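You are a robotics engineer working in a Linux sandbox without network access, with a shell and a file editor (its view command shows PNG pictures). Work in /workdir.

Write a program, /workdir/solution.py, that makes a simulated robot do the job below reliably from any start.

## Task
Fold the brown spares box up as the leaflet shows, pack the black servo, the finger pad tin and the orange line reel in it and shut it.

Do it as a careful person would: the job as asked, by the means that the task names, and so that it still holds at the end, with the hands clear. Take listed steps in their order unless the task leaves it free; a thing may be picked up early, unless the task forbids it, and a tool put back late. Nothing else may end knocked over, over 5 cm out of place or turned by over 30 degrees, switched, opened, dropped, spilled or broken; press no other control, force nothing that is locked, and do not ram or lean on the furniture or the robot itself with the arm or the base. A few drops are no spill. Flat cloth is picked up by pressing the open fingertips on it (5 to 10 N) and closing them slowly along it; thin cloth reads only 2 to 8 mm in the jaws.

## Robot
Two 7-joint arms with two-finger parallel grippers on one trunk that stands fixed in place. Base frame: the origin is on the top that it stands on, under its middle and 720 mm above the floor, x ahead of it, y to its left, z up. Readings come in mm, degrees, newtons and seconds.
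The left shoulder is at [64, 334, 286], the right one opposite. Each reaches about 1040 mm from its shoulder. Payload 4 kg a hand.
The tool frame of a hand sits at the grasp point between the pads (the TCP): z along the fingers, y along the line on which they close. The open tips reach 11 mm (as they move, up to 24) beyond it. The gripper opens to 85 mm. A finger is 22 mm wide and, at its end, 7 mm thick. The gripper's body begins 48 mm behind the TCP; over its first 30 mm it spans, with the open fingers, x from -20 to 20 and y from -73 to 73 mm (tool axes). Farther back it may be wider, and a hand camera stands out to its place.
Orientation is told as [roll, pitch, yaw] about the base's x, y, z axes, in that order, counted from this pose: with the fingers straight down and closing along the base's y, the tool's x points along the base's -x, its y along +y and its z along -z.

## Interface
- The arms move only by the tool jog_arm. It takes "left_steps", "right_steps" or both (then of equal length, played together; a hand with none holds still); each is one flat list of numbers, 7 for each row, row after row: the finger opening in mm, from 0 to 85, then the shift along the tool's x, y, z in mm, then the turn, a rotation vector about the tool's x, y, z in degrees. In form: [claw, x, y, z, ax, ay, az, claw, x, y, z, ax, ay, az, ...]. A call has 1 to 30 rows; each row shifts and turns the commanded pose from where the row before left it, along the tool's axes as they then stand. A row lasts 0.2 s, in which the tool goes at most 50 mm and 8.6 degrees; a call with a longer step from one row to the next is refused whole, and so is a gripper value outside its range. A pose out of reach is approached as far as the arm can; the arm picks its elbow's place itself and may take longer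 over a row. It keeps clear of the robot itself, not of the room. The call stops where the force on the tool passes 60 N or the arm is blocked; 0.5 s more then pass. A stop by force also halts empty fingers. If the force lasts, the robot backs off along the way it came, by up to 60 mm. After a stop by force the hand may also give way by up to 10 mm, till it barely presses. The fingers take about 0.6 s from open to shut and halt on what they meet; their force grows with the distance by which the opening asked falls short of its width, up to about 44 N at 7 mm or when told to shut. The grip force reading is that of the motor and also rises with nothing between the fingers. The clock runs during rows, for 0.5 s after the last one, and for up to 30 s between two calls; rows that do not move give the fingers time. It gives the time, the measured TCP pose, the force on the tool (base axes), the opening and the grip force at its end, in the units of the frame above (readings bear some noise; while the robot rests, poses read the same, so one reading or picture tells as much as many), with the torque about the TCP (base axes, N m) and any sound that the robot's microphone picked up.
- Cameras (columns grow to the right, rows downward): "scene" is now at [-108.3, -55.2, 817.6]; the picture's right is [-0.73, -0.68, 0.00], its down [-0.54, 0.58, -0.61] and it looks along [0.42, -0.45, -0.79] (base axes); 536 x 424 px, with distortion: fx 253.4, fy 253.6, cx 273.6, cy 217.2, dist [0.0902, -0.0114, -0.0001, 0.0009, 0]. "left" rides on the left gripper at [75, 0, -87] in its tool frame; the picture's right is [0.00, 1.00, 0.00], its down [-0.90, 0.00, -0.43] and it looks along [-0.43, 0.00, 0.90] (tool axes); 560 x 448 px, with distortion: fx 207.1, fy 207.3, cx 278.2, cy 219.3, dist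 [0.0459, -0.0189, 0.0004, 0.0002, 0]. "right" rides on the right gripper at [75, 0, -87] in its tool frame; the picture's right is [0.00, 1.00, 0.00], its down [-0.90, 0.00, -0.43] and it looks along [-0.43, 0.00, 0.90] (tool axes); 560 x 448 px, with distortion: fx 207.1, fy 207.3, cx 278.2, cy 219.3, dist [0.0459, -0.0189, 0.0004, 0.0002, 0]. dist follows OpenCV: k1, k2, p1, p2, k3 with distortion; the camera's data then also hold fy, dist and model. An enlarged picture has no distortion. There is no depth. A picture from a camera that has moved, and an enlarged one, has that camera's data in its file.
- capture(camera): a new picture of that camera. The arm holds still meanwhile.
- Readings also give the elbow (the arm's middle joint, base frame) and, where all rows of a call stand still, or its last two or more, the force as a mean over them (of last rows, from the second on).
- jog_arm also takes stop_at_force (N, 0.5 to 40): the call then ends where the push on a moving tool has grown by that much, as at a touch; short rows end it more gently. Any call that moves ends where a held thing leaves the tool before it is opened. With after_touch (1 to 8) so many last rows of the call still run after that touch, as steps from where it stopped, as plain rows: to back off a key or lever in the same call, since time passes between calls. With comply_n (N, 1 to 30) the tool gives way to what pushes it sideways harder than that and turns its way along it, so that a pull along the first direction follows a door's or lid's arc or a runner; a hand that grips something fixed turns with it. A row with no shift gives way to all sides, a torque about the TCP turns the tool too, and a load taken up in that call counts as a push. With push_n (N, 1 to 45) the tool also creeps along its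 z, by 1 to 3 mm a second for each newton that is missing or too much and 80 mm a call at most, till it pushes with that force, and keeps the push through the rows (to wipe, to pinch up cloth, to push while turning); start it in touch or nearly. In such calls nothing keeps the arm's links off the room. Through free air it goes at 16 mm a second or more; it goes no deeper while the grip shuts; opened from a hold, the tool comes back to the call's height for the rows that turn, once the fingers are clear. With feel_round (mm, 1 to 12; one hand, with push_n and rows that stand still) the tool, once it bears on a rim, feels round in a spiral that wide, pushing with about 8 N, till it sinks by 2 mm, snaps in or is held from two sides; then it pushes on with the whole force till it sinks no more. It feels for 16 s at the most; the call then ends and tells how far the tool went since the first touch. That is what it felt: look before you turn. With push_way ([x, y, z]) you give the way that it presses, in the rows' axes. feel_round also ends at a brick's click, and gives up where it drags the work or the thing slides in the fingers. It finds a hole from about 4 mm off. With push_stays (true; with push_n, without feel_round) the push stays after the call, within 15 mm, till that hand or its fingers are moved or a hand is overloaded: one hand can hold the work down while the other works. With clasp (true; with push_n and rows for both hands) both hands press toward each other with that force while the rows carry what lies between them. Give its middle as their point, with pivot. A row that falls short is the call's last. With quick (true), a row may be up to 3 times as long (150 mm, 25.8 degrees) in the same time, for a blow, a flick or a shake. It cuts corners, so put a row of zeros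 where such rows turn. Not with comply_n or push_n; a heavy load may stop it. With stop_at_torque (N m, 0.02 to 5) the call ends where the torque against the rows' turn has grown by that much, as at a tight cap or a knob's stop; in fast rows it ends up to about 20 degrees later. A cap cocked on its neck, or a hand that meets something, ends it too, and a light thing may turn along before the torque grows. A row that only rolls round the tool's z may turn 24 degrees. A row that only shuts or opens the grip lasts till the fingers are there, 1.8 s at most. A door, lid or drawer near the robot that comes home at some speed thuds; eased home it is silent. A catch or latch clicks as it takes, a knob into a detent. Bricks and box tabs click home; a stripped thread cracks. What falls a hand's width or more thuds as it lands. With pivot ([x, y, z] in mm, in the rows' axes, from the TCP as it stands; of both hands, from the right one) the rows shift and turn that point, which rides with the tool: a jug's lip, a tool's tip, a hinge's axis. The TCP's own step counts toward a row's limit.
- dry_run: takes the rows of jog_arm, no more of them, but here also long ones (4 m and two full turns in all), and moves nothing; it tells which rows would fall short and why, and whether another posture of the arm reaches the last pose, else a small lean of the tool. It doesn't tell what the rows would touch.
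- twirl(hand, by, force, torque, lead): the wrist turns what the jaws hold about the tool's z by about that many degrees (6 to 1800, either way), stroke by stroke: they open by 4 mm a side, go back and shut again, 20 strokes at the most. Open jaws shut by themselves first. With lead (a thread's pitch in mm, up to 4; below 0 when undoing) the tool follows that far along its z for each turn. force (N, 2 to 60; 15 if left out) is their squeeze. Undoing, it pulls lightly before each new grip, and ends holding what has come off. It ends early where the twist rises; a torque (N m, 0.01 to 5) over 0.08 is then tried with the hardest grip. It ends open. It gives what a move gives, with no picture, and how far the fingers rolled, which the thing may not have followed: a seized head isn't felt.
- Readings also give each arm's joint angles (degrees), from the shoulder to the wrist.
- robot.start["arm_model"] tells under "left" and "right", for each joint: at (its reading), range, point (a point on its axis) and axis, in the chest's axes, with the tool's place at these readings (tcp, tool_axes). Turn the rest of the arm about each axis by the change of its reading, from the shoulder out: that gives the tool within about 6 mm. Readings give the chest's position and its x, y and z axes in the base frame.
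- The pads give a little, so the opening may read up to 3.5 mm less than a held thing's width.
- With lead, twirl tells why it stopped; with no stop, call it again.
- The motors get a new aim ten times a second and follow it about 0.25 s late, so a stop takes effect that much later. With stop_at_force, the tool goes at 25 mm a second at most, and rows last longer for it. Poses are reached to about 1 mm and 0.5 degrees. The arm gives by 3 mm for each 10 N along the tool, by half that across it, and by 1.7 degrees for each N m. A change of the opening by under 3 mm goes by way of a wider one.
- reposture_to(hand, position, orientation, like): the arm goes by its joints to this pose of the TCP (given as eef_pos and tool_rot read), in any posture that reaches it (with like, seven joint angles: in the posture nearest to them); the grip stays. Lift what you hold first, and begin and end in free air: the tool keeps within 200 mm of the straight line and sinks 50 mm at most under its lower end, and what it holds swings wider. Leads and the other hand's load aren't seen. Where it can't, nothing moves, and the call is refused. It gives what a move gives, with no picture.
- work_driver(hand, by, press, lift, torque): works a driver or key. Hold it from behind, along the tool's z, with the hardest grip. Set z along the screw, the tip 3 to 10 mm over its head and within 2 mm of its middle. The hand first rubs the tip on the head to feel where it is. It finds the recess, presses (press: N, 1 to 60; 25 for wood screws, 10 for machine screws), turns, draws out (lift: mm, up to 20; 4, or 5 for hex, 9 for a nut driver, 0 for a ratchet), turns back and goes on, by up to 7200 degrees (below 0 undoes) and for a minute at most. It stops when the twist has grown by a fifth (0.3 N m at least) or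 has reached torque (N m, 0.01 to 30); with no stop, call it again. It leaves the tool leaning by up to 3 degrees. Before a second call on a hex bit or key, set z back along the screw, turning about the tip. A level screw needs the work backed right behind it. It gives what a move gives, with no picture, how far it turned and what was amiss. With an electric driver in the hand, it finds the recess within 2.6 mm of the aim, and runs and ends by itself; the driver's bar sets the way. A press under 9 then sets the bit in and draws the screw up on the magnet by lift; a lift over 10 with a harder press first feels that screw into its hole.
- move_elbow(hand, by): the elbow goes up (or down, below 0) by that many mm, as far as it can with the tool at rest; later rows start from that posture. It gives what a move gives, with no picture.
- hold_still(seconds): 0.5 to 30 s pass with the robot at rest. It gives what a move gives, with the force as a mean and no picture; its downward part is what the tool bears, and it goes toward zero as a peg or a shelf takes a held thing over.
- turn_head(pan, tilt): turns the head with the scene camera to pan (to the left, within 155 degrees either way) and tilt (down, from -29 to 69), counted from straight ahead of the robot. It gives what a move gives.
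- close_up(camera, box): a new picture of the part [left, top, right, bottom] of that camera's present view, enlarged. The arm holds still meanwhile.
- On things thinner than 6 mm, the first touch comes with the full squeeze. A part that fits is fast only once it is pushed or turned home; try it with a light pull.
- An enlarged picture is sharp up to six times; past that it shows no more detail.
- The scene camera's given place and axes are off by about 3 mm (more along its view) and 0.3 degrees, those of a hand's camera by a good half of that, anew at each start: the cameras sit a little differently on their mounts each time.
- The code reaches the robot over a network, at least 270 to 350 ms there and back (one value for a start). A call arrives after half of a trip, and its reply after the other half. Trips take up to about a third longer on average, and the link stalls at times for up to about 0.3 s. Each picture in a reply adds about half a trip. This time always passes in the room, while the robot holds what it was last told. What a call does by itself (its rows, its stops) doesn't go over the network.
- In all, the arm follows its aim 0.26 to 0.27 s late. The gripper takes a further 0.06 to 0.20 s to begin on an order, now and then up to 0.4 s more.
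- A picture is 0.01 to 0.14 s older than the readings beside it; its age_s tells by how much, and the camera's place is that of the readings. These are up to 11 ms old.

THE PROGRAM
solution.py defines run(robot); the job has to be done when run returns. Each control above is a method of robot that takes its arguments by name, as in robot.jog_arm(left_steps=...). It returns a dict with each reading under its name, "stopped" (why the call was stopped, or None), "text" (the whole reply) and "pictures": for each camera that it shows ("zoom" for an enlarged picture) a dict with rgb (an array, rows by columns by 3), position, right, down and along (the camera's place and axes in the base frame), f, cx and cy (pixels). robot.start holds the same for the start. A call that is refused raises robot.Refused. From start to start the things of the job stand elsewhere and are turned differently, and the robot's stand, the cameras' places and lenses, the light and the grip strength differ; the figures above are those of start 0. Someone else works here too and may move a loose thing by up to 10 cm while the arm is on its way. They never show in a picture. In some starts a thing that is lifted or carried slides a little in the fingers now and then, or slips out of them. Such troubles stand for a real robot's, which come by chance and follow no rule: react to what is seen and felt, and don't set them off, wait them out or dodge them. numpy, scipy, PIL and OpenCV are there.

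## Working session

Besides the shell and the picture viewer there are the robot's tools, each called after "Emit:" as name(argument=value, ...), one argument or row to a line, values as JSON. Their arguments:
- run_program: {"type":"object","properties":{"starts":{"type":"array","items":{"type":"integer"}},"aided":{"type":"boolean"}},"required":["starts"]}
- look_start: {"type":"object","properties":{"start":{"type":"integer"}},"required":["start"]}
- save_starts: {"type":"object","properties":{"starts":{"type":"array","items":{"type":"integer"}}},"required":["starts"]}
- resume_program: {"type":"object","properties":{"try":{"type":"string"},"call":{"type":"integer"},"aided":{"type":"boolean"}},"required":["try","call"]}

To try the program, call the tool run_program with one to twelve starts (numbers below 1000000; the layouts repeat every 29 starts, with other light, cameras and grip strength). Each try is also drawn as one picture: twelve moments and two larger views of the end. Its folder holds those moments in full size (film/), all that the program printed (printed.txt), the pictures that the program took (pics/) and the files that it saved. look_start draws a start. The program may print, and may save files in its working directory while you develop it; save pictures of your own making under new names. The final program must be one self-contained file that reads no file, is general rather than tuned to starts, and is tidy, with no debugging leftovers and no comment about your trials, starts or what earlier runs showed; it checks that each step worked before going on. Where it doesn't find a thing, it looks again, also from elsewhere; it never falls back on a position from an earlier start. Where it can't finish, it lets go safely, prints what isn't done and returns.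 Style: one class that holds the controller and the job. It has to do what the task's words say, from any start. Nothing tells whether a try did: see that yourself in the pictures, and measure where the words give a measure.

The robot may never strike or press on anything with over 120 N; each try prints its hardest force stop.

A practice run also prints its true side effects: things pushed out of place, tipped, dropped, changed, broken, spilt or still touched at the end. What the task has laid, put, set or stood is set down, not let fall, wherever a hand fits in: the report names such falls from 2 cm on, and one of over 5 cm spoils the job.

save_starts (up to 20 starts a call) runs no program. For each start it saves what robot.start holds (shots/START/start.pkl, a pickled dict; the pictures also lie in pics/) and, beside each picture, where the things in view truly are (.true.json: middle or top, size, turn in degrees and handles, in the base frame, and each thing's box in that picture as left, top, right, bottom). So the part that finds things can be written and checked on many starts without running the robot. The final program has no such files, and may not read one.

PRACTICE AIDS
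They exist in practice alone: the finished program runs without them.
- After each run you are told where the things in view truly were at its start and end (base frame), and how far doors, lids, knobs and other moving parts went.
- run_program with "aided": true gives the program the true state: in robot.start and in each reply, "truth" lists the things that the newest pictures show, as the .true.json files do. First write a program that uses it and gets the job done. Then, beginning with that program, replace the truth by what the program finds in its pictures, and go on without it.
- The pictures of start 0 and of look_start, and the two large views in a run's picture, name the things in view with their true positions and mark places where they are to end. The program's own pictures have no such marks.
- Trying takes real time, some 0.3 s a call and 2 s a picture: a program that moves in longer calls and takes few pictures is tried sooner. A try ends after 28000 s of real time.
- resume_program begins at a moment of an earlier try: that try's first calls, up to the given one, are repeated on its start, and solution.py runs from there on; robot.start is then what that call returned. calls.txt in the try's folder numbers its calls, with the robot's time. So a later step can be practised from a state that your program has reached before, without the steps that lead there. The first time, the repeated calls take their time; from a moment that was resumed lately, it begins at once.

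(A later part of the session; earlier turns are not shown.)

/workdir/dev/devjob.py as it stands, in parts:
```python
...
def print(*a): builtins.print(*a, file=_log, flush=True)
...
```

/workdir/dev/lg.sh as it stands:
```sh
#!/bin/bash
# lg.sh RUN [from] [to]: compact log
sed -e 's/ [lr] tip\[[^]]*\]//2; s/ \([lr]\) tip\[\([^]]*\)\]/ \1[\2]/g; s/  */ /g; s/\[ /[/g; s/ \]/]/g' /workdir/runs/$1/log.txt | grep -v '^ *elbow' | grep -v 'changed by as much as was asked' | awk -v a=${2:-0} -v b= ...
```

```bash
cd /workdir; sed -n 236,252p src/c_plan.py; cat src/g_drag.py src/g_place.py
```

```text
        behind = marks + self.tip_offset(R, Y), R
        R = self.tool_turns(heading[:, None], aside[:, None], vec(24, 14, 4))
        clamp = vec(0, 87, 55) - TIP[2] * R[..., 2] + TIP[1] * np.abs(R[..., 2:, 1]) * Z, R
        keys = [(behind, k) for k in (0, 1, 7, 9, 10)] + [(clamp, 0), (clamp, 2)]
        push = self.keyed(keys, cost=(aside / 11) ** 2 + ((back - 18) / 14) ** 2 + 4 * (np.abs(heading) != 90))
        (push["behind"], push["behind turns"]), (push["clamp"], push["clamp turns"]) = behind, clamp
        heading, aside = np.array(list(itertools.product((-90, 90), (-24, -12, 0, 12, 24)))).T
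        R = self.tool_turns(heading[:, None], aside[:, None], np.outer(-22 - 14 * (heading > 0), (1, 0)))
        front = vec((0, -98, 32), (0, -83, 55.5)) + self.tip_offset(R, -Y), R
        hold = self.keyed([(front, k) for k in (0, 0, 0, 0, 0, 1, 1)], cost=(aside / 14) ** 2 + (heading > 0) * 5)
        return self.pair_up(push, hold, {**angles, "back wall": 0}, ["lid flap", "right lid wing", "left lid wing"])

    def rate_step(self, step, place, enough=-99.0):
        """The best way to do a step with the box at this place: score, pushing hand, push and hold."""
        origin, axes = place
        push, hold = step["push"], step["hold"]
        best = (-99.0, None, None, None)

    # ------------------------------------------------------------------ sliding the blank

    @staticmethod
    def as_slide(place):
        """A place of the box as x and y of the middle of the blank, and its turn."""
        origin, axes = place
        return vec(*(origin + 85 * axes[:, 1])[:2], heading_of(axes))

    @staticmethod
    def from_slide(q):
        axes = turn(Z, q[..., 2].ravel()).reshape(*q.shape[:-1], 3, 3)
        return q * (1, 1, 0) - 85 * axes[..., 1], axes

    def rim(self, angles, spacing=30):
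        """Points along the edges of all panels, in the box frame."""
        points = []
        for name, (R, t) in self.panel_frames(angles).items():
            outline = np.array([(x, y, CARD / 2) for x, y in PANELS[name][3]])
            for a, b in zip(outline, np.roll(outline, 1, 0)):
                points += list(np.linspace(a, b, int(np.linalg.norm(b - a) / spacing) + 1, endpoint=False) @ R.T + t)
        return np.array(points)

    def blank_gap(self, q, rim):
        """Least distance of the blank, at these slide places, from the leaflet, the table's edges and the trunk."""
        origin, axes = self.from_slide(q)
        points = origin[..., None, :] + rim @ np.swapaxes(axes, -1, -2)
        trunk = np.where(rim[:, 2] > 5, self.trunk_gap(points) + 8, 99)
        edges = (self.table_gaps(points) + (0, 0, 0, 80)).min(-1)
        return np.minimum.reduce([self.leaflet_gap(points), edges, trunk]).min(-1)

    def slide_path(self, start, goal, done):
        """Slide places that lead the blank to its goal, clear of the room, and how much clearance they lack."""
        rim, t, rng = self.rim(self.angles_after(done), 45), np.linspace(0, 1, 25), np.random.default_rng(3)
        goal = vec(*goal[:2], start[2] + wrap(goal[2] - start[2]))
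        ends = self.blank_gap(np.array([start, goal]), rim)
        rise = np.linalg.norm((goal - start) * (1, 1, 3)) / 8
        need = np.minimum.reduce([ends[0] - 2 + rise * t, ends[1] - 2 + rise * (1 - t), 0 * t + 25])
        bumps = np.stack([np.interp(t, (0, .25, .75, 1), weights) for weights in ((0, 1, 0, 0), (0, 0, 1, 0))], 1)
        line, bend = start + t[:, None] * (goal - start), np.zeros((1, 2, 3))
        for spread in (1, .5, .25, 0):
            q = line + bumps @ bend
            lack = np.maximum(need - self.blank_gap(q, rim), 0).max(1)
            k = np.argmin(lack + np.linalg.norm(np.diff(q, axis=1) * (1, 1, 3), axis=2).sum(1) / 25)
            if lack[k] < 1:
                break
            noise = rng.normal(size=(60, 1, 3)) + .6 * rng.normal(size=(60, 2, 3))
            noise[0] = 0
            bend = bend[k] + spread * noise * (45, 45, 10 * bool(done))
        return q[k], lack[k]

    def handles(self):
        """Tool poses, in the box frame, that pinch a wall which stands up."""
        poses = []
        for name in ("right side", "left side"):
            if name in self.done:
                point, out = vec(*PANELS[name][1], 26), vec(*PANELS[name][2], 0)
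                along = np.cross(Z, out)
                for station, flip, lean in itertools.product((-45, 0, 45), (90, -90), np.linspace(-42, 42, 7)):
                    R = self.tool_turn(np.degrees(np.arctan2(out[1], out[0])) + flip, lean * along[:2])
                    poses.append((point + (station - .5 * lean) * along - TIP[2] * R[:, 2], R, (lean / 20) ** 2))
        p, R, cost = map(np.array, zip(*poses))
        free = self.card_gap(self.hand_balls(p, R, 36), self.angles, ("right side", "left side")) > 0
        return p[free], R[free], cost[free]

    def slide_poses(self, hand, path):
        """Ways for a hand to take the blank along a path: by a wall, or by a fingertip while all is flat."""
        origin, axes = self.from_slide(path)
        if self.done:
            p, R, cost = self.handles()
            return origin + np.einsum("kij,nj->nki", axes, p), axes @ R[:, None], cost
        spots = [(x, y, CARD) for x in (-50, 0, 50) for y in (-60, 0, 60, 190, 270)]
        ways = list(itertools.product(spots, (-90, 0, 90), (-40, -20, 0, 20, 40), (-25, 0, 25)))
        spot, style = np.array([way[0] for way in ways]), np.array([way[1:] for way in ways], float)
        at = origin + np.einsum("kij,nj->nki", axes, spot)
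        span = at - self.shoulder[hand]
        bearing = np.degrees(np.arctan2(span[..., 1], span[..., 0]))
        R = turn(Z, bearing.ravel()).reshape(*bearing.shape, 3, 3) @ self.tool_turn(style[:, 0], style[:, 1:])[:, None]
        return at + self.tip_offset(R), R, (np.hypot(*style[:, 1:].T) / 12) ** 2 + np.abs(spot[:, 1] - 40) / 30

    def plan_slide(self, path):
        """The hand and its poses that take the blank farthest along a path in one go."""
        best = (0, None, None, None)
        for hand in HANDS:
            p, R, cost = self.slide_poses(hand, path)
            margin, alive = np.full(len(p), 30.0), np.arange(len(p))
            for k in range(len(path)):
                balls, ease = self.arm_shape(hand, p[alive, k][:, None] + np.outer((0, 60), Z), R[alive, k][:, None], 30)
                margin[alive] = np.minimum(margin[alive], np.minimum(ease, self.room_gap(hand, balls)).min(1))
                alive = alive[margin[alive] > 5]
                if not len(alive):
                    break
                i = alive[np.argmax((margin - cost)[alive])]
                worth = 40 * k + margin[i] - cost[i] - np.linalg.norm(p[i, 0] - self.aim[hand].p) / 60
                if k and (best[1] is None or worth > best[0]):
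                    best = (worth, hand, p[i, :k + 1], R[i, :k + 1])
        return best[1:]

    def slide(self, hand, p, R):
        """Takes hold of the blank and slides it through these poses; tells whether it was still there to take."""
        width, before = 36.0 if self.done else 0.0, self.place
        above, way = Aim(p[0] + 60 * Z, R[0], width), [Aim(*pose) for pose in zip(p, R)]
        goals = {hand: above}
        if min(self.arms_apart(hand, aim, self.aim[OTHER[hand]]) for aim in way) < 50 or self.aim[OTHER[hand]].p[2] < 150:
            goals[OTHER[hand]] = self.aside(OTHER[hand], above, *way)
        self.bring(goals)
        self.find_box([hand])
        shift = self.place[0] + self.place[1] @ ((p[0] - before[0]) @ before[1]) - p[0]
        if np.linalg.norm(shift) > 15:
            return False
        way = [aim._replace(p=aim.p + shift * (1 - k / len(way)), step=20) for k, aim in enumerate(way)]
        if self.done:
            self.must_move({hand: [way[0]._replace(p=way[0].p + 50 * Z, width=width)] + [way[0]._replace(width=w) for w in (width, 16, 8)]})
            self.pinch(hand)
            self.must_move({hand: way[1:]})
            self.pinch(hand, width)
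        else:
            self.must_move({hand: self.press(hand, way[0], 10)})
            down = self.aim[hand].p - way[0].p
            self.must_move({hand: [aim._replace(p=aim.p + down, step=14) for aim in way[1:]]})
        self.lift_off(hand)
        return True

    def slide_to(self, goal, names, later):
        """Slides the blank to a slide place, in as many goes as it takes till these steps can be done there."""
        for _ in range(10):
            now = self.as_slide(self.place)
            goal = vec(*goal[:2], goal[2] if self.done else now[2])
            near = self.travel(now, goal) < 9
            if near or self.travel(now, goal) < 60 and self.steps_at(now, self.done, 6.0)[0][:len(names)] == names:
                self.clear_way([now[None]], later)
                return
            path = self.slide_path(now, goal, self.done)[0]
            self.clear_way([path], later)
            length = np.r_[0, np.cumsum(self.travel(path[:-1], path[1:]))]
            marks = np.linspace(0, length[-1], int(length[-1] / 24) + 2)
            path = np.stack([np.interp(marks, length, column) for column in path.T], 1)
            hand, p, R = self.plan_slide(path)
            if hand is None:
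                break
            if self.slide(hand, p, R):
                self.relocate(path[len(p) - 1])
                self.find_box([hand])
        raise Setback("the blank could not be slid to where both hands reach it")

    # ------------------------------------------------------------------ choosing where to work

    def step_for(self, name, done):
        """The ways to do a step, with all the card standing that may stand by then."""
        key = name, bool(done)
        if key not in self.steps:
            stage = next(k for k, names in enumerate(STAGES) if name in names)
            angles = self.angles_after([other for names in STAGES[:stage + 1] for other in names if other != name and done])
            build = {"front wall": self.front_step, "back wall": self.back_step, "lid": self.lid_step}
            self.steps[key] = build[name](angles) if name in build else (self.ear_step if "ear" in name else self.flap_step)(name, angles)
        return self.steps[key]

    @staticmethod
    def angles_after(done):
        """The angles at which the panels stand after these steps."""
        angles = {}
        for name in done:
            angles.update(FOLDED[name])
        return angles

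    @staticmethod
    def next_steps(done):
        """The steps of which any may come next."""
        return next(([name for name in names if name not in done] for names in STAGES if set(names) - set(done)), [])

    def score_at(self, name, q, done):
        """How well a step can be done at a slide place; below zero it cannot."""
        key = (name, bool(done), *q.round(1))
        if key not in self.scores:
            rim = self.rim(self.angles_after(done + [name] * (name != "lid")), 60)
            free = self.blank_gap(q, rim[rim[:, 2] > 5]) > 8
            self.scores[key] = self.rate_step(self.step_for(name, done), self.from_slide(q), 0.0)[0] if free else -99.0
        return self.scores[key]

    def steps_at(self, q, done, enough):
        """The steps that can be done in a row at a slide place, and the least of their scores."""
        names, least = [], 35.0
        while True:
            name = next((n for n in self.next_steps(done + names) if self.score_at(n, q, done + names) >= enough), None)
            if name is None:
                return names, least
            least = min(least, self.score_at(name, q, done + names))
            names.append(name)

    def candidates(self, now, done):
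        """Slide places near both arms where the blank is clear of the room, the nearer ones likelier first.

        While all is flat the blank can only be shifted, not turned.
        """
        rng = np.random.default_rng(4)
        q = rng.uniform((40, -620, -180), (620, 480, 180), (40000 if done else 4000, 3))
        q[:, 2] = q[:, 2] if done else now[2]
        q = q[np.maximum(*(np.linalg.norm(q[:, :2] - s[:2], axis=1) for s in self.shoulder.values())) < 880]
        luck, rim = rng.uniform(.4, 1, len(q)), self.rim(self.angles_after(done), 60)
        for part in (rim[::13], rim[::4], rim):
            free = self.blank_gap(q, part) > 20
            q, luck = q[free], luck[free]
        return q[np.argsort(self.travel(now, q) * luck)]

    @staticmethod
    def travel(a, b):
        """How far the blank's ends go between two slide places."""
        return np.hypot(np.linalg.norm((b - a)[..., :2], axis=-1), 3 * wrap((b - a)[..., 2]))

    def good_places(self, now, done, waiting):
        """Tries slide places from a list till enough are rated, and varies the best; gives them with their steps, the best first."""
        found, rng, rim = [], np.random.default_rng(5), self.rim(self.angles_after(done), 60)

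        def consider(q):
            for enough in (8.0, 1.0):
                names, least = self.steps_at(q, done, enough)
                if names:
                    travel = self.travel(now, q)
                    worth = 12 * len(names) + min(least, 20) - 40 * (least < 8) + min(self.blank_gap(q, rim), 40) / 5
                    found.append((worth - travel / 30 - 10 * (travel > 0), q, names))
                    found.sort(key=lambda entry: -entry[0])
                    return

        begun = len(self.scores)
        for q in waiting:
            consider(q)
            if found and len(self.scores) - begun > (450 if found[0][0] > 10 else 1200):
                break
        for _ in range(40 if found else 0):
            q = found[rng.integers(min(3, len(found)))][1] + rng.normal(size=3) * (18, 18, 6 * bool(done))
            if self.blank_gap(q, rim) > 20:
                consider(q)
        return [entry[1:] for entry in found[:8] + found[8::6]]

    def places(self, now, done):
        """Up to three choices, far apart, of where to do the next steps: the slide path to that place, and those steps."""
        offered = []

        def is_new(q):
            return len(offered) < 3 and all(self.travel(q, other) > 250 for other in offered)

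        waiting = filter(is_new, [now, *self.candidates(now, done)])
        for _ in range(3):
            for q, names in self.good_places(now, done, waiting):
                if is_new(q):
                    path, lack = self.slide_path(now, q, done)
                    if lack < 8:
                        offered.append(q)
                        yield path, names

    def plan_work(self, now, done, effort):
        """The slide paths and the steps at the end of each, for all that is left to do; None if there is no way."""
        if not self.next_steps(done):
            return []
        for path, names in self.places(now, done):
            rest = self.plan_work(path[-1], done + names, effort)
            if rest is not None:
                return [(path, names)] + rest
            if len(self.scores) > effort:
                break
        return None
```

```bash
cd /workdir; cat src/d_see.py
```

```text
    # ------------------------------------------------------------------ seeing

    def view(self, picture):
        """A picture freed of distortion, as its projection and masks of the kinds of colour.

        Colours are judged against the green of the table. What the robot hides is left out.
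        """
        lens = np.array([(picture["f"], 0, picture["cx"]), (0, picture.get("fy", picture["f"]), picture["cy"]), (0, 0, 1)])
        rgb = cv2.GaussianBlur(picture["rgb"].astype(np.float32), (0, 0), .7) + 4
        rgb = cv2.undistort(rgb, lens, vec(*picture.get("dist", (0,) * 5)))
        seen = cv2.erode((rgb.min(-1) > 3.9).astype(np.uint8), np.ones((3, 3), np.uint8))
        rgb = np.maximum(rgb, 4)
        a, b = np.log(rgb[..., 1] / rgb[..., 0]), np.log(rgb[..., 1] / rgb[..., 2])
        green = (a > .18) & (a < .55) & (b > .1) & (rgb[..., 1] > 45)
        a0, b0, g0 = [np.median(c[green]) for c in (a, b, rgb[..., 1])] if green.sum() > 2000 else (.33, .25, 100)
        a, b, light = a - a0, b - b0, rgb.max(-1) / g0
        view = dict(eye=vec(*picture["position"]), matrix=lens @ [picture["right"], picture["down"], picture["along"]])
        view["seen"], view["table"] = seen, (np.abs(a) < .15) & (np.abs(b) < .15) & (light > .25) & (seen > 0)
        seen[self.silhouette(view, self.finger_shapes()) > 0] = 0
        for centre, radius in self.robot_balls():
            u, v, depth = self.project(view, centre)
            if depth > radius + 15 and np.hypot(u - lens[0, 2], v - lens[1, 2]) < 3 * lens[0, 0]:
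                stretch = np.linalg.norm(centre - view["eye"]) / depth
                cv2.circle(seen, (int(u), int(v)), int(lens[0, 0] * radius * stretch / depth), 0, -1)
        seen = seen > 0
        card = np.clip(-(a + .25) / .12, -1, 1) * (seen & (a > -.72) & (a < .2) & (b > -.13) & (b < .4) & (light > .1))
        view.update(seen=seen, card=card, green=seen & (a > -.15), ground=view["table"] | (card > .9) & (b > 0) & (a > -.62),
                    white=seen & (np.abs(a + .32) < .12) & (b < -.06) & (b > -.35) & (light > .7),
                    orange=seen * (b > -.05) * np.clip(-(a + .57) / .15, 0, 1) * np.clip(2 * light - 1, 0, 1),
                    purple=seen & (a < -.3) & (b < -.42))
        neutral = seen & (np.abs(a + .29) < .15) & (b > -.45)
        view.update(black=neutral & (b < -.14) & (light < .55), grey=neutral & (b < -.02) & (light > .6))
        return view

    def finger_shapes(self):
        """Convex bodies that cover the fingers as they stand."""
        bodies = []
        for hand in HANDS:
            (p, R), half = self.pose(hand), self.reply[hand + "_gripper_width"] / 2
            tip = finger_reach(2 * half)
            cuts = [(13, half - 2, half + 9, tip + 1), (14, half - 2, half + 13, tip - 30),
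                    (13, half - 2, half + 24, tip - 33), (25, 0, 80, -72)]
            cuts = np.array([[(x, y, z) for x in (-a, a) for y in (b, c)] for a, b, c, z in cuts]).reshape(2, 8, 3)
            bodies += [p + body * (1, side, 1) @ R.T for body in cuts for side in (-1, 1)]
        return bodies

    def robot_balls(self):
        """Middles and radii of balls that cover the trunk, and the arms down to the fingers."""
        bars, balls = self.posts[:-1], []
        for hand in HANDS:
            p, R = self.pose(hand)
            elbow = vec(*self.reply[hand + "_elbow"])
            bars += [(self.shoulder[hand], elbow, 62), (elbow, p - WRIST_TO_TCP * R[:, 2], 54)]
            balls += zip(self.hand_balls(p, R)[8:], HAND_BALLS[8:, 3] + 2)
        return balls + [(centre, radius) for a, b, radius in bars for centre in np.linspace(a, b, 24)]

    def look(self, *cameras):
        views = [self.view(self.call("capture", camera=camera)["pictures"][camera]) for camera in cameras]
        return [self.crop(view) for view in views] if self.leaflet else views

    def crop(self, view):
        """Leaves out of a view what lies beyond the table's walls, and the leaflet."""
        grid = self.table_grid(0.0, 20.0)
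        top = self.silhouette(view, [grid[self.table_gaps(grid).min(-1) > 5]])
        leaflet = np.concatenate(self.leaflet_shape(vec(*self.leaflet[0][:2], heading_of(self.leaflet[1]))))
        middle = leaflet.mean(0)
        free = top > self.silhouette(view, [leaflet + 22 * unit(leaflet - middle)])
        return {key: value * free if np.shape(value) == free.shape else value for key, value in view.items()}

    @staticmethod
    def project(view, points):
        """Pixel columns, rows and depths of base frame points."""
        u, v, depth = np.moveaxis((points - view["eye"]) @ view["matrix"].T, -1, 0)
        return u / np.maximum(depth, 1), v / np.maximum(depth, 1), depth

    def sample(self, view, image, points):
        """Values of an image of this view at base frame points; zero outside it."""
        u, v, depth = self.project(view, points)
        rows, columns = image.shape
        inside = (depth > 1) & (u > 0) & (v > 0) & (u < columns - 1) & (v < rows - 1)
        return image[np.clip(v + .5, 0, rows - 1).astype(int), np.clip(u + .5, 0, columns - 1).astype(int)] * inside

    def silhouette(self, view, bodies):
        """The mask of what these convex bodies, each a set of points, cover in a view."""
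        mask = np.zeros(view["seen"].shape, np.uint8)
        u, v, depth = self.project(view, np.concatenate(bodies))
        pixels, first = (16 * np.c_[u, v]).astype(np.int32), 0
        for body in bodies:
            part = slice(first, first + len(body))
            ahead, first = pixels[part][depth[part] > 10], part.stop
            if len(ahead) > 2:
                cv2.fillConvexPoly(mask, cv2.convexHull(ahead), 1, shift=4)
        return mask

    def fit(self, views, scores, shape, start, strides, finest, doubt=lambda q: 0):
        """Finds the x, y, turn and further angles at which a shape covers most of what the scores favour.

        Gives them with that sum, and with the share of the covered scores that agree.
        """
        scores = [score.astype(np.float32) for score in scores]
        moves = [m for m in itertools.product((-1, 0, 1), repeat=3) if any(m)]
        moves = np.pad(sorted(moves, key=np.count_nonzero), ((0, 0), (0, len(start) - 3)))
        moves = np.r_[moves, np.eye(len(start))[3:], -np.eye(len(start))[3:]] * strides

        def covered(q, images):
            bodies = shape(q)
            masks = [self.silhouette(view, bodies) for view in views]
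            return sum(cv2.mean(image, mask)[0] * cv2.countNonZero(mask) for image, mask in zip(images, masks))

        q, best, scale = start, covered(start, scores) - doubt(start), 1.0
        while scale >= finest:
            before = best
            for move in moves * scale:
                while True:
                    worth = covered(q + move, scores) - doubt(q + move)
                    if worth <= best + .5:
                        break
                    q, best = q + move, worth
            scale = scale if best > before + 5 / scale ** .5 else scale / 2
        return q, best, covered(q, scores) / max(covered(q, [np.abs(score) for score in scores]), 1)

    def table_grid(self, height, spacing=8.0):
        return np.stack(np.broadcast_arrays(np.arange(-500, 1250, spacing)[:, None], np.arange(-1150, 1150, spacing), height), -1)

    def find_table(self, views):
        """The table top as four edges (outward normal, offset), the long one at the robot last."""
        grid = self.table_grid(0.0)
        top = np.any([self.sample(view, view["table"], grid) for view in views], 0)
        top = cv2.morphologyEx(top.astype(np.uint8), cv2.MORPH_OPEN, np.ones((5, 5), np.uint8))
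        count, labels, stats, _ = cv2.connectedComponentsWithStats(top)
        points = grid[np.isin(labels, [i for i in range(1, count) if stats[i, 4] > 400])][:, :2]
        if len(points) < 2000:
            raise Setback("the table top was not seen")
        angles = np.radians(np.arange(0, 90, .5))[:, None] + np.arange(4) * np.pi / 2
        normals = np.stack([np.cos(angles), np.sin(angles)], -1)
        offsets = np.percentile(normals @ points[::3].T, 99.7, axis=-1) + 4
        best = np.argmin((offsets[:, 0] + offsets[:, 2]) * (offsets[:, 1] + offsets[:, 3]))
        edges = np.c_[normals[best], offsets[best]]
        front = np.argmin(edges[:, 2] + 3 * (edges[:, 2] + np.roll(edges[:, 2], 2)))
        self.table = np.roll(edges, 3 - front, 0)

    def densest(self, views, images, height, size, spacing=8.0, near=(0 * Z, np.inf)):
        """The spot over the table, within a circle, around which these images of the views hold most, and their share there."""
        grid = self.table_grid(height, spacing)
        found = [self.sample(view, image.astype(np.float32), grid) for view, image in zip(views, images)]
        found = np.max(found, 0).clip(0) + np.min(found, 0).clip(None, 0)
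        found *= (self.table_gaps(grid).min(-1) > 0) & (self.trunk_gap(grid * (1, 1, 0)) > 20)
        found = cv2.GaussianBlur(found, (0, 0), size / spacing / 3) * (np.linalg.norm((grid - near[0])[..., :2], axis=-1) < near[1])
        return grid.reshape(-1, 3)[np.argmax(found)] * (1, 1, 0), found.max()

    @staticmethod
    def placed(bodies, q):
        """Bodies shifted and turned to a place given as x, y and turn."""
        c, s = np.cos(np.radians(q[2])), np.sin(np.radians(q[2]))
        return [body @ ((c, s, 0), (-s, c, 0), (0, 0, 1)) + (q[0], q[1], 0) for body in bodies]

    def leaflet_shape(self, q):
        half, foot, lean, top = LEAFLET
        faces = [np.array([(x, side * foot * (1 - t) + lean * t, top * t) for x in np.linspace(-half, half, 6) for t in (0, .5, 1)])
                 for side in (-1, 1)]
        return self.placed(faces, q)

    def find_leaflet(self, views):
        spot = self.densest(views, [view["white"] for view in views], 130.0, 250)[0]
        scores = [view["white"] * 1.0 - view["green"] for view in views]
        fits = [self.fit(views, scores, self.leaflet_shape, vec(*spot[:2], yaw), (48, 48, 12), .25) for yaw in range(0, 360, 45)]
        q, _, agreed = self.fit(views, scores, self.leaflet_shape, max(fits, key=lambda f: f[1])[0], (12, 12, 3), .1)
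        if agreed < .7:
            raise Setback("the leaflet was not seen")
        self.leaflet = vec(*q[:2], 0), turn(Z, q[2])

    def box_shape(self, q, angles):
        """The panels as sets of points, with the middle of the blank at a slide place."""
        key = tuple(angles.items())
        if key != self.shaped[0]:
            frames = self.panel_frames(angles)
            self.shaped = key, [PANEL_POINTS[name] @ R.T + t - 85 * Y for name, (R, t) in frames.items()]
        return self.placed(self.shaped[1], q)

    def fit_box(self, views, start, angles, stride, finest):
        """Fits the box's place and, in fine strides, the panels that may sag; gives the sum, both and the agreeing share."""
        locked = TRAY if "front wall" in self.done else ()
        loose = [name for name in angles if name not in locked and stride < 10]
        scores, begun = [view["card"] for view in views], vec(*start, *(angles[name] for name in loose))

        def bent(q):
            return {**angles, **dict(zip(loose, q[3:]))}

        q, worth, _ = self.fit(views, scores, lambda q: self.box_shape(q, bent(q)), begun,
                               stride * vec(1, 1, .25, *[1.5] * len(loose)), finest / stride,
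                               lambda q: 2 * np.square(q - begun)[3:].sum())
        shape = self.box_shape(q, bent(q))
        masks = [self.silhouette(view, shape) for view in views]
        wrong = sum(np.clip(score * (1 - 2.0 * mask), 0, 1).sum() for score, mask in zip(scores, masks))
        return worth, q[:3], bent(q), 1 - wrong / max(sum(score.clip(0).sum() for score in scores), 1)

    def search_box(self, views, *known):
        """The rough slide place of the box, near the known ones or anywhere on the table."""
        spot = self.densest(views, [view["card"] > .5 for view in views], 0.0, 400)[0]
        starts = [*known, *(vec(*spot[:2], yaw) for yaw in range(0, 360, 45))]
        fits = [self.fit_box(views, q, angles, 48, 6) for q in starts for angles in self.guesses]
        return max(fits, key=lambda f: f[0])[1]

    def find_box(self, cameras, earlier=()):
        """Looks at the box, finds its place, and puts first the guess at its panels' angles that fits best; gives the views.

        Where the outline does not agree with the pictures, the head looks too and the search goes wider.
        """
        views, q = [*earlier, *self.look(*cameras)], self.as_slide(self.place)
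        for least in (.975, .94, .88):
            if least == .94:
                q = self.fit_box(views, q, self.guesses[0], 24, 3)[1]
            if least == .88:
                self.face(self.place[0])
                views += self.look("scene")
                q = self.search_box(views, q)
            fits = [self.fit_box(views, q, angles, 4, .5) for angles in self.guesses]
            best = int(np.argmax([fit[0] + 250 * (k == 0) for k, fit in enumerate(fits)]))
            _, q, angles, agreed = fits[best]
            if agreed > least:
                self.relocate(q)
                self.angles = angles
                self.guesses.insert(0, self.guesses.pop(best))
                return views
        raise Setback("the box was not seen")

    def relocate(self, q):
        """Takes a slide place as the place of the box; what lies in it has gone with it."""
        origin, axes = self.from_slide(q)
        for name in filter(self.is_inside, self.items):
            (centre, yaw), turned = self.items[name], axes @ self.place[1].T
            self.items[name] = origin + turned @ (centre - self.place[0]), yaw + heading_of(turned)
        self.place = origin, axes

    def face(self, point):
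        """Turns the head toward a point on the table."""
        x, y, z = point - self.head
        self.call("turn_head", pan=float(np.clip(np.degrees(np.arctan2(y, x)), -120, 120)),
                  tilt=float(np.clip(np.degrees(np.arctan2(-z, np.hypot(x, y))), 35, 62)))

    def item_shape(self, name, q, level):
        radius, height = ITEMS[name][1:]
        if name == SERVO:
            outlines = [[(x, y) for x in (-a, a) for y in (b, c)] for a, b, c in SERVO_BLOCKS]
        else:
            outlines = [[(radius * np.cos(a), radius * np.sin(a)) for a in np.arange(16) * np.pi / 8]]
        return self.placed([np.array([(x, y, level + z) for x, y in outline for z in (0, height)]) for outline in outlines], q)

    def spot_item(self, name, views):
        """Finds a thing roughly, by its colour; one that has fallen may lie upside down. Tells whether it was seen."""
        for k, (colour, enough) in enumerate(ITEM_COLOURS[name][:1 + (name in self.fallen)]):
            near = (self.place[0], 110) if name in self.packed else (self.fallen[name], 260) if k else (self.place[0], np.inf)
            marks = [view[colour] - 3.0 * (view["orange"] + view["purple"]) * (name == TIN) for view in views]
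            spot, share = self.densest(views, marks, ITEMS[name][2], 45, 4.0, near)
            if name in self.items:
                known, there = self.densest(views, marks, ITEMS[name][2], 45, 4.0, (self.items[name][0], 35))
                spot = known if there > max(enough, .6 * share) else spot
            if share > enough:
                self.items[name] = spot + CARD * self.on_card(spot) * Z, self.items.get(name, (None, 0.0))[1]
                return True
        return False

    def find_item(self, name, views):
        """Finds a thing in close views and fits its outline; tells whether it was seen."""
        if not self.spot_item(name, views):
            return False
        spot = self.items[name][0]
        others = [body for other, (centre, yaw) in self.items.items() if other != name
                  for body in self.item_shape(other, vec(*centre[:2], yaw), centre[2])] + [spot[None]]
        scores = [(view["seen"] > view["ground"] + self.silhouette(view, others)) * 1.0 - view["ground"] for view in views]
        fits = [self.fit(views, scores, lambda q: self.item_shape(name, q, spot[2]), vec(*spot[:2], yaw),
                         (4, 4, 12 * (name == SERVO)), .1) for yaw in (range(0, 360, 45) if name == SERVO else [0])]
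        q, _, agreed = max(fits, key=lambda f: f[1])
        if agreed > .6 and np.linalg.norm(q[:2] - spot[:2]) < 28:
            self.items[name] = vec(*q[:2], spot[2]), q[2]
        return True

    def on_card(self, spot):
        x, y, _ = (spot - self.place[0]) @ self.place[1]
        return abs(x) < 92 and -97 < y < 329

    def lookout(self, views, visited):
        """The hand and a new pose from which to see most of the table that these views do not show well."""
        grid = self.table_grid(10.0, 40.0)
        grid = grid[(self.table_gaps(grid).min(-1) > 20) & (self.leaflet_gap(grid) > 0) & (self.trunk_gap(grid) > 20)]
        shown = [self.sample(view, view["seen"], grid) * np.interp(np.linalg.norm(grid - view["eye"], axis=1), (450, 700), (1, .85))
                 for view in views]
        q = np.array(list(itertools.product(np.arange(-120, 121, 20), (300, 420, 540), (290, 400), [0], [0], [0])), float)
        best = []
        for hand in HANDS:
            p, R = self.from_polar(hand, q)
            gain = np.exp(-(np.linalg.norm((p[:, None] - grid)[..., :2], axis=-1) / 220) ** 2) @ (1 - np.max(shown, 0))
            gain *= self.air_gap(hand, p, R, self.aim[hand].width, self.aim[OTHER[hand]]) > 15
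            for place in visited:
                gain *= np.clip(np.linalg.norm((p - place)[:, :2], axis=1) / 250, 0, 1) ** 2
            best.append((gain.max(), hand, Aim(p[np.argmax(gain)], R[np.argmax(gain)], self.aim[hand].width)))
        return max(best, key=lambda entry: entry[0])[1:]

    def seek_items(self, views):
        """Looks for the things whose places are not known, from ever other places."""
        visited = []
        while True:
            missing = [name for name in ITEMS if name not in self.items and not self.spot_item(name, views)]
            if not missing:
                return
            if len(visited) > 6:
                raise Setback(f"the {missing[0]} was not seen")
            hand, aim = self.lookout(views, visited)
            visited.append(aim.p)
            self.bring({hand: aim})
            self.face(aim.p * (1, 1, 0))
            views = views + self.look(hand, "scene")
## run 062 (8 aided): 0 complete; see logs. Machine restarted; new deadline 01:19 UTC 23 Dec
```

```bash
cd /workdir; for r in runs/05[3-9]* runs/06[0-4]*; do n=$(basename $r); dev/lg.sh $n 2>/dev/null | awk -v n=$n '/STEP FW/{f=1} f&&/push:|pried|lifted|upright|rolled/{print n, $0} /rolled/{f=0}' | sed 's/ e\[[^]]*\]//; s/| box.*//' ; done | grep -v "push:" | cut -c1-130 | awk '{$2="";$3="";print}' | head -90; ls dev
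```

```text
053_start15   . pried: r[0.4 -198.1 30.7] F[-2 -12 4] e[-10 0 33] F[2 7 31] | IW19 WT18
053_start15   . lifted: r[0.3 -178.3 44.1] F[0 -5 1] e[-10 -3 34] F[2 6 30] | WT40 FW6
053_start15   . upright: r[0.5 -132. 46.4] F[1 -4 1] e[-10 -3 34] F[2 5 29] | IW17 WT91 FW24
053_start15   . rolled: r[0.7 -99.7 64.3] F[0 -1 0] e[-10 -3 34] F[1 4 28] | IW7 WT46 FW7
053_start15   . upright: r[0.9 -136. 46.2] F[-1 -5 2] e[-8 -4 32] F[3 4 28] | IW12 WT91 FW36
053_start15   . rolled: r[0.8 -102. 65.1] F[0 0 0] e[-8 -4 32] F[3 3 26] | IW6 WT49 FW15
054_start15   . pried: r[-0.1 -200.9 30.3] F[0 -14 5] e[-11 -1 34] F[2 7 30] | IW15 WT18 FW2
054_start15   . lifted: r[-0.6 -178.6 43.2] F[0 -4 2] e[-11 -3 34] F[0 4 29] | IW13 WT52
054_start15   . upright: r[-0.6 -155.4 35.6] F[0 -5 1] e[-11 -3 34] F[0 4 28] | IW10 WT71 FW12
054_start15   . rolled: r[-0.4 -64.5 69.9] F[0 -2 2] e[-11 -3 34] F[0 4 28] | RFE99 RS83 IW6 WT59 LFE106 FW91 LS80
054_start15   . upright: r[-0.4 -114.4 50.3] F[-1 -6 -3] e[-7 -6 34] F[5 3 30] | RFE94 IW58 WT51 LFE94 FW91
054_start15   . rolled: r[1.2 -75.1 55.2] F[-1 -4 5] e[-8 -1 33] F[6 9 32] | RFE144 RS77 IW38 WT43 LFE144 FW99 LS77 lid-1
056_start15   . pried: r[0.5 -199. 30.6] F[-1 -13 5] e[-11 -2 33] F[1 7 31] | IW18 WT19
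056_start15   . lifted: r[1.1 -179.1 44.5] F[1 -4 4] e[-10 -4 33] F[0 4 29] | IW20 WT40 FW6
056_start15   . upright: r[0.6 -155.2 35.2] F[0 -6 1] e[-10 -4 33] F[0 5 28] | IW17 WT66 FW12
056_start15   . rolled: r[1.4 -64.8 69.5] F[0 -2 2] e[-10 -4 33] F[1 5 28] | RFE98 RS83 IW12 WT54 LFE105 FW91 LS79
056_start15   . upright: r[1.1 -112.5 51.4] F[0 -2 0] e[-6 -6 33] F[6 6 31] | RFE88 RS84 LFE88 FW81
056_start15   . rolled: r[0.8 -76.3 55.9] F[1 -4 7] e[-6 -6 33] F[5 5 30] | RFE101 IW52 WT45 LFE99 FW91
057_start15   . pried: r[-14.7 -200.3 30.] F[-2 -13 4] e[-12 0 33] F[3 8 30] | IW18 WT18
057_start15   . lifted: r[-14.5 -180.4 44.5] F[0 -4 3] e[-13 -3 34] F[-3 4 27] | IW20 WT40 FW6
057_start15   . upright: r[-14.2 -156.6 35.5] F[1 -6 2] e[-12 -3 34] F[0 2 27] | IW18 WT64 FW12
057_start15   . rolled: r[-13.3 -68.1 65.4] F[0 -3 2] e[-12 -3 34] F[-1 4 28] | RFE104 RS83 IW13 WT56 LFE107 FW92 LS80
057_start15   . upright: r[-13.9 -155.8 31.5] F[0 -1 1] e[-7 -6 33] F[5 4 34] | RFE84 RS86 IW19 WT49 LFE84 FW51 LS84
057_start15   . rolled: r[-14. -68.5 63.2] F[0 0 1] e[-7 -6 33] F[6 3 34] | RFE88 RS84 IW22 WT65 LFE90 FW81
058_start15   . pried: r[-15. -200.3 29.6] F[0 -14 5] e[-12 -1 34] F[1 7 30] | IW18 WT18
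058_start15   . lifted: r[-14.5 -180.7 44.2] F[0 -5 4] e[-11 -4 33] F[0 4 28] | IW20 WT40 FW6
058_start15   . upright: r[-14.4 -156.5 35.2] F[0 -6 1] e[-12 -4 33] F[0 5 28] | IW17 WT66 FW11
058_start15   . rolled: r[-13.4 -67.6 65.8] F[0 -2 2] e[-12 -4 33] F[0 5 27] | RFE102 RS83 IW13 WT57 LFE106 FW92 LS80
058_start15   . upright: r[-13.6 -156. 32.3] F[0 0 0] e[-9 -4 33] F[3 4 33] |
058_start15   . rolled: r[-14.2 -69.7 64.6] F[0 0 1] e[-9 -4 33] F[5 4 32] |
059_start15   . pried: r[0.2 -200.8 30.] F[1 -13 5] e[-12 -1 33] F[0 5 28] | IW17 WT19
059_start15   . lifted: r[0. -181.1 44.7] F[0 -5 3] e[-12 -2 34] F[0 4 29] | WT42 FW5
059_start15   . upright: r[1. -157.8 35.5] F[1 -5 1] e[-12 -2 34] F[0 5 27] | IW15 WT66 FW10
059_start15   . rolled: r[1.8 -69.1 65.8] F[0 -2 1] e[-12 -2 34] F[-1 4 29] | RFE104 RS83 IW11 WT58 LFE108 FW92 LS79
062_start0   . pried: r[-0.3 -200.4 30.4] F[-1 -15 5] e[-11 -3 33] F[-1 6 32] | WT16 IW21
062_start0   . lifted: r[1. -177.9 43.2] F[0 -5 3] e[-10 -4 33] F[1 5 34] | WT38 IW28 FW4
062_start0   . upright: r[1.8 -156. 34.3] F[0 -7 2] e[-10 -5 33] F[0 5 34] | WT60 IW25 FW13
062_start0   . rolled: r[0.3 -65.5 64.9] F[0 -1 2] e[-10 -5 33] F[0 5 33] | LFE96 RFE96 WT54 IW20 FW91
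062_start22   . pried: r[0.6 -201.3 29.7] F[1 -14 4] e[-9 -3 33] F[1 7 33] | WT18 IW18
062_start22   . lifted: r[0.6 -180.3 41.4] F[-1 -3 1] e[-9 -5 33] F[0 6 32] | WT40 FW8
062_start22   . upright: r[1.3 -157.6 33.5] F[0 -8 1] e[-9 -5 33] F[0 6 33] | WT61 IW16 FW15
062_start22   . rolled: r[1.4 -67. 63.9] F[-1 -1 2] e[-9 -5 33] F[0 6 33] | RFE97 FW91 LFE97
062_start22   . upright: r[-1.1 -114.4 54.6] F[1 -1 1] e[-5 -7 32] F[3 5 33] | RS90
062_start22   . rolled: r[-0.8 -68. 63.1] F[0 0 0] e[-5 -7 32] F[3 4 32] |
062_start25   . pried: r[-1.4 -202.7 29.2] F[0 -14 5] e[1 1 13] F[-1 7 35] | IW16 WT19
062_start25   . lifted: r[-0.5 -182.1 41.2] F[0 -4 1] e[2 -1 15] F[1 5 39] | WT42 FW8
062_start25   . upright: r[-0.2 -158.7 33.3] F[0 -7 1] e[2 -1 15] F[0 6 39] | IW14 WT68 FW11
062_start25   . rolled: r[-1.6 -69.4 65.] F[-1 -2 2] e[2 -1 15] F[0 5 40] | RFE102 IW11 WT62 FW91 LFE98 RS83
062_start26   . pried: r[-0.3 -197.4 30.3] F[1 -14 6] e[-11 -5 32] F[0 6 30] | IW19 WT18
062_start26   . lifted: r[-0.3 -175.8 43.1] F[0 -3 1] e[-10 -6 33] F[-1 5 30] | IW22 WT39 FW7
062_start26   . upright: r[-0.1 -154.1 33.7] F[0 -7 1] e[-10 -6 33] F[1 4 29] | IW18 WT59 FW15
062_start26   . rolled: r[-0.2 -61.5 65.] F[-1 -2 2] e[-10 -6 33] F[0 4 30] | RFE98 IW16 WT57 FW91 LFE100
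062_start3   . pried: r[1.2 -200.3 29.6] F[-2 -12 4] e[-4 -4 18] F[1 8 41] | IW16 WT19
062_start3   . lifted: r[1.3 -180.9 43.1] F[0 -4 2] e[-5 -6 18] F[-1 6 38] | WT44 FW4
062_start3   . upright: r[1.5 -154.7 35.] F[-1 -5 2] e[-5 -6 18] F[0 6 37] | IW14 WT71 FW12
062_start3   . rolled: r[0.1 -67. 66.1] F[1 -1 1] e[-5 -6 18] F[-1 5 38] | RFE97 IW10 WT60 FW91 LFE97
062_start9   . pried: r[-0.2 -201.9 29.] F[-1 -16 6] e[0 2 13] F[1 7 38] | WT16 IW20
062_start9   . lifted: r[0.2 -178.5 41.9] F[0 -4 1] e[0 2 13] F[1 6 38] | FW4 WT19 IW49
062_start9   . upright: r[0.8 -156.5 33.2] F[0 -7 2] e[0 1 13] F[1 6 39] | FW13 WT22 IW76
062_start9   . rolled: r[0.2 -68.4 66.3] F[0 -2 1] e[0 1 13] F[1 6 38] | FW91 WT16 IW61 LFE92 LS81
062_start9   . upright: r[15.1 -114. 51.9] F[0 0 0] e[-2 -6 22] F[1 5 35] | FW49
062_start9   . rolled: r[14.8 -67.8 60.1] F[0 -1 0] e[-2 -6 22] F[1 4 36] | RFE88 FW65 WT21 IW84
064_start9   . pried: r[-0.6 -202.8 29.8] F[0 -16 6] e[1 2 13] F[1 7 37] | WT15 IW21
064_start9   . lifted: r[-1.2 -181.2 42.2] F[0 -3 2] e[1 1 13] F[1 7 36] | FW4 WT17 IW50
064_start9   . upright: r[-0.8 -157.2 34.4] F[0 -6 2] e[1 1 13] F[0 6 37] | FW12 IW79
064_start9   . rolled: r[-0.8 -70.2 66.7] F[0 -1 2] e[1 0 13] F[1 6 38] | RFE92 FW91 WT13 IW64 LFE93 LS81
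base.py
calls.py
devjob.py
e1.py
e10.py
e11.py
e12.py
e13.py
e14.py
e2.py
e20.py
e21.py
e22.py
e23.py
e24.py
e25.py
e26.py
e3.py
e4.py
e5.py
e6.py
e7.py
e8.py
e9.py
e9f.py
ed.py
fake.py
grips.py
kin.py
last.py
lg.sh
maps.py
mk.sh
off.py
ortho.py
replay.py
sheet.py
```

```bash
mkdir -p /tmp/s && cat > /tmp/s/strip.py <<'E'
import numpy as np
def env(t): return np.interp(t,(0,15,18,22,30,45,60,90,170),(0,160,178,186,191,194,192,168,150))
def mom(t,m):
    r=np.maximum(.6*(m-12),0)
    return np.where(t>=m,env(t),env(m)*(t-r)/np.maximum(m-r,1e-6))
L=np.array([49.2,6.6,46.9])
def sim(psi,m0,s,yend=-169):
    m=np.array(m0,float); t=m.copy(); t[0]=0
    y0=None; F=8.
    def geo(t):
        a=np.radians(np.cumsum(t)); seg=L[:,None]*np.c_[-np.cos(a),np.sin(a)]
        r=np.cumsum(seg[::-1],0)[::-1]+1.5*np.array([-np.sin(a[2]),-np.cos(a[2])]); return r
    y0=geo(t)[0,0]-96.5
    d=np.array([np.cos(np.radians(psi)),np.sin(np.radians(psi))])
    for y in np.linspace(y0,yend,50):
        for _ in range(300):
            r=geo(t); F=max(F+ .3*(y-(r[0,0]-96.5)),0) if 0 else max(0,12*(y+.4-(r[0,0]-96.5)))
            M=F*(r[:,1]*d[0]-r[:,0]*d[1])-np.array([5,1.3,1.1])*np.cos(np.radians(np.cumsum(t)))
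            t=t+.004*(M-s*mom(t,m)); t[0]=max(t[0],0)
        m=np.maximum(m,t)
    return t.round().astype(int).tolist()
for psi in (-29,-26,-23,-20,-17,-14,-11,-8):
    print(psi,[sim(psi,m0,np.array(s)) for m0,s in (((0,15,21),(1.02,1.02,.97)),((0,18,18),(1.02,1,.97)),((0,19,16),(1.02,1,1)),((0,18,18),(.97,1,.97)),((0,15,21),(1.02,1.04,.95)))])
E
time python /tmp/s/strip.py
```

```text
-29 [[0, -35, -30], [0, -38, -34], [0, -34, -32], [0, -38, -34], [0, -34, -31]]
-26 [[0, -35, -30], [0, -34, -31], [0, -35, -32], [0, -34, -31], [0, -37, -34]]
-23 [[0, -38, -33], [12, 28, 31], [0, -33, -30], [13, 27, 30], [0, -34, -31]]
-20 [[15, 27, 28], [14, 28, 24], [14, 31, 20], [17, 25, 23], [15, 22, 32]]
-17 [[26, 17, 18], [27, 18, 16], [30, 19, 16], [30, 15, 15], [27, 16, 18]]
-14 [[30, 14, 17], [31, 14, 14], [31, 15, 12], [32, 15, 14], [30, 14, 17]]
-11 [[30, 12, 16], [31, 14, 13], [32, 14, 12], [32, 14, 13], [32, 12, 16]]
-8 [[35, 14, 17], [32, 13, 13], [33, 15, 12], [35, 14, 13], [33, 12, 16]]
real	0m19.645s
user	0m19.680s
sys	0m0.028s
```

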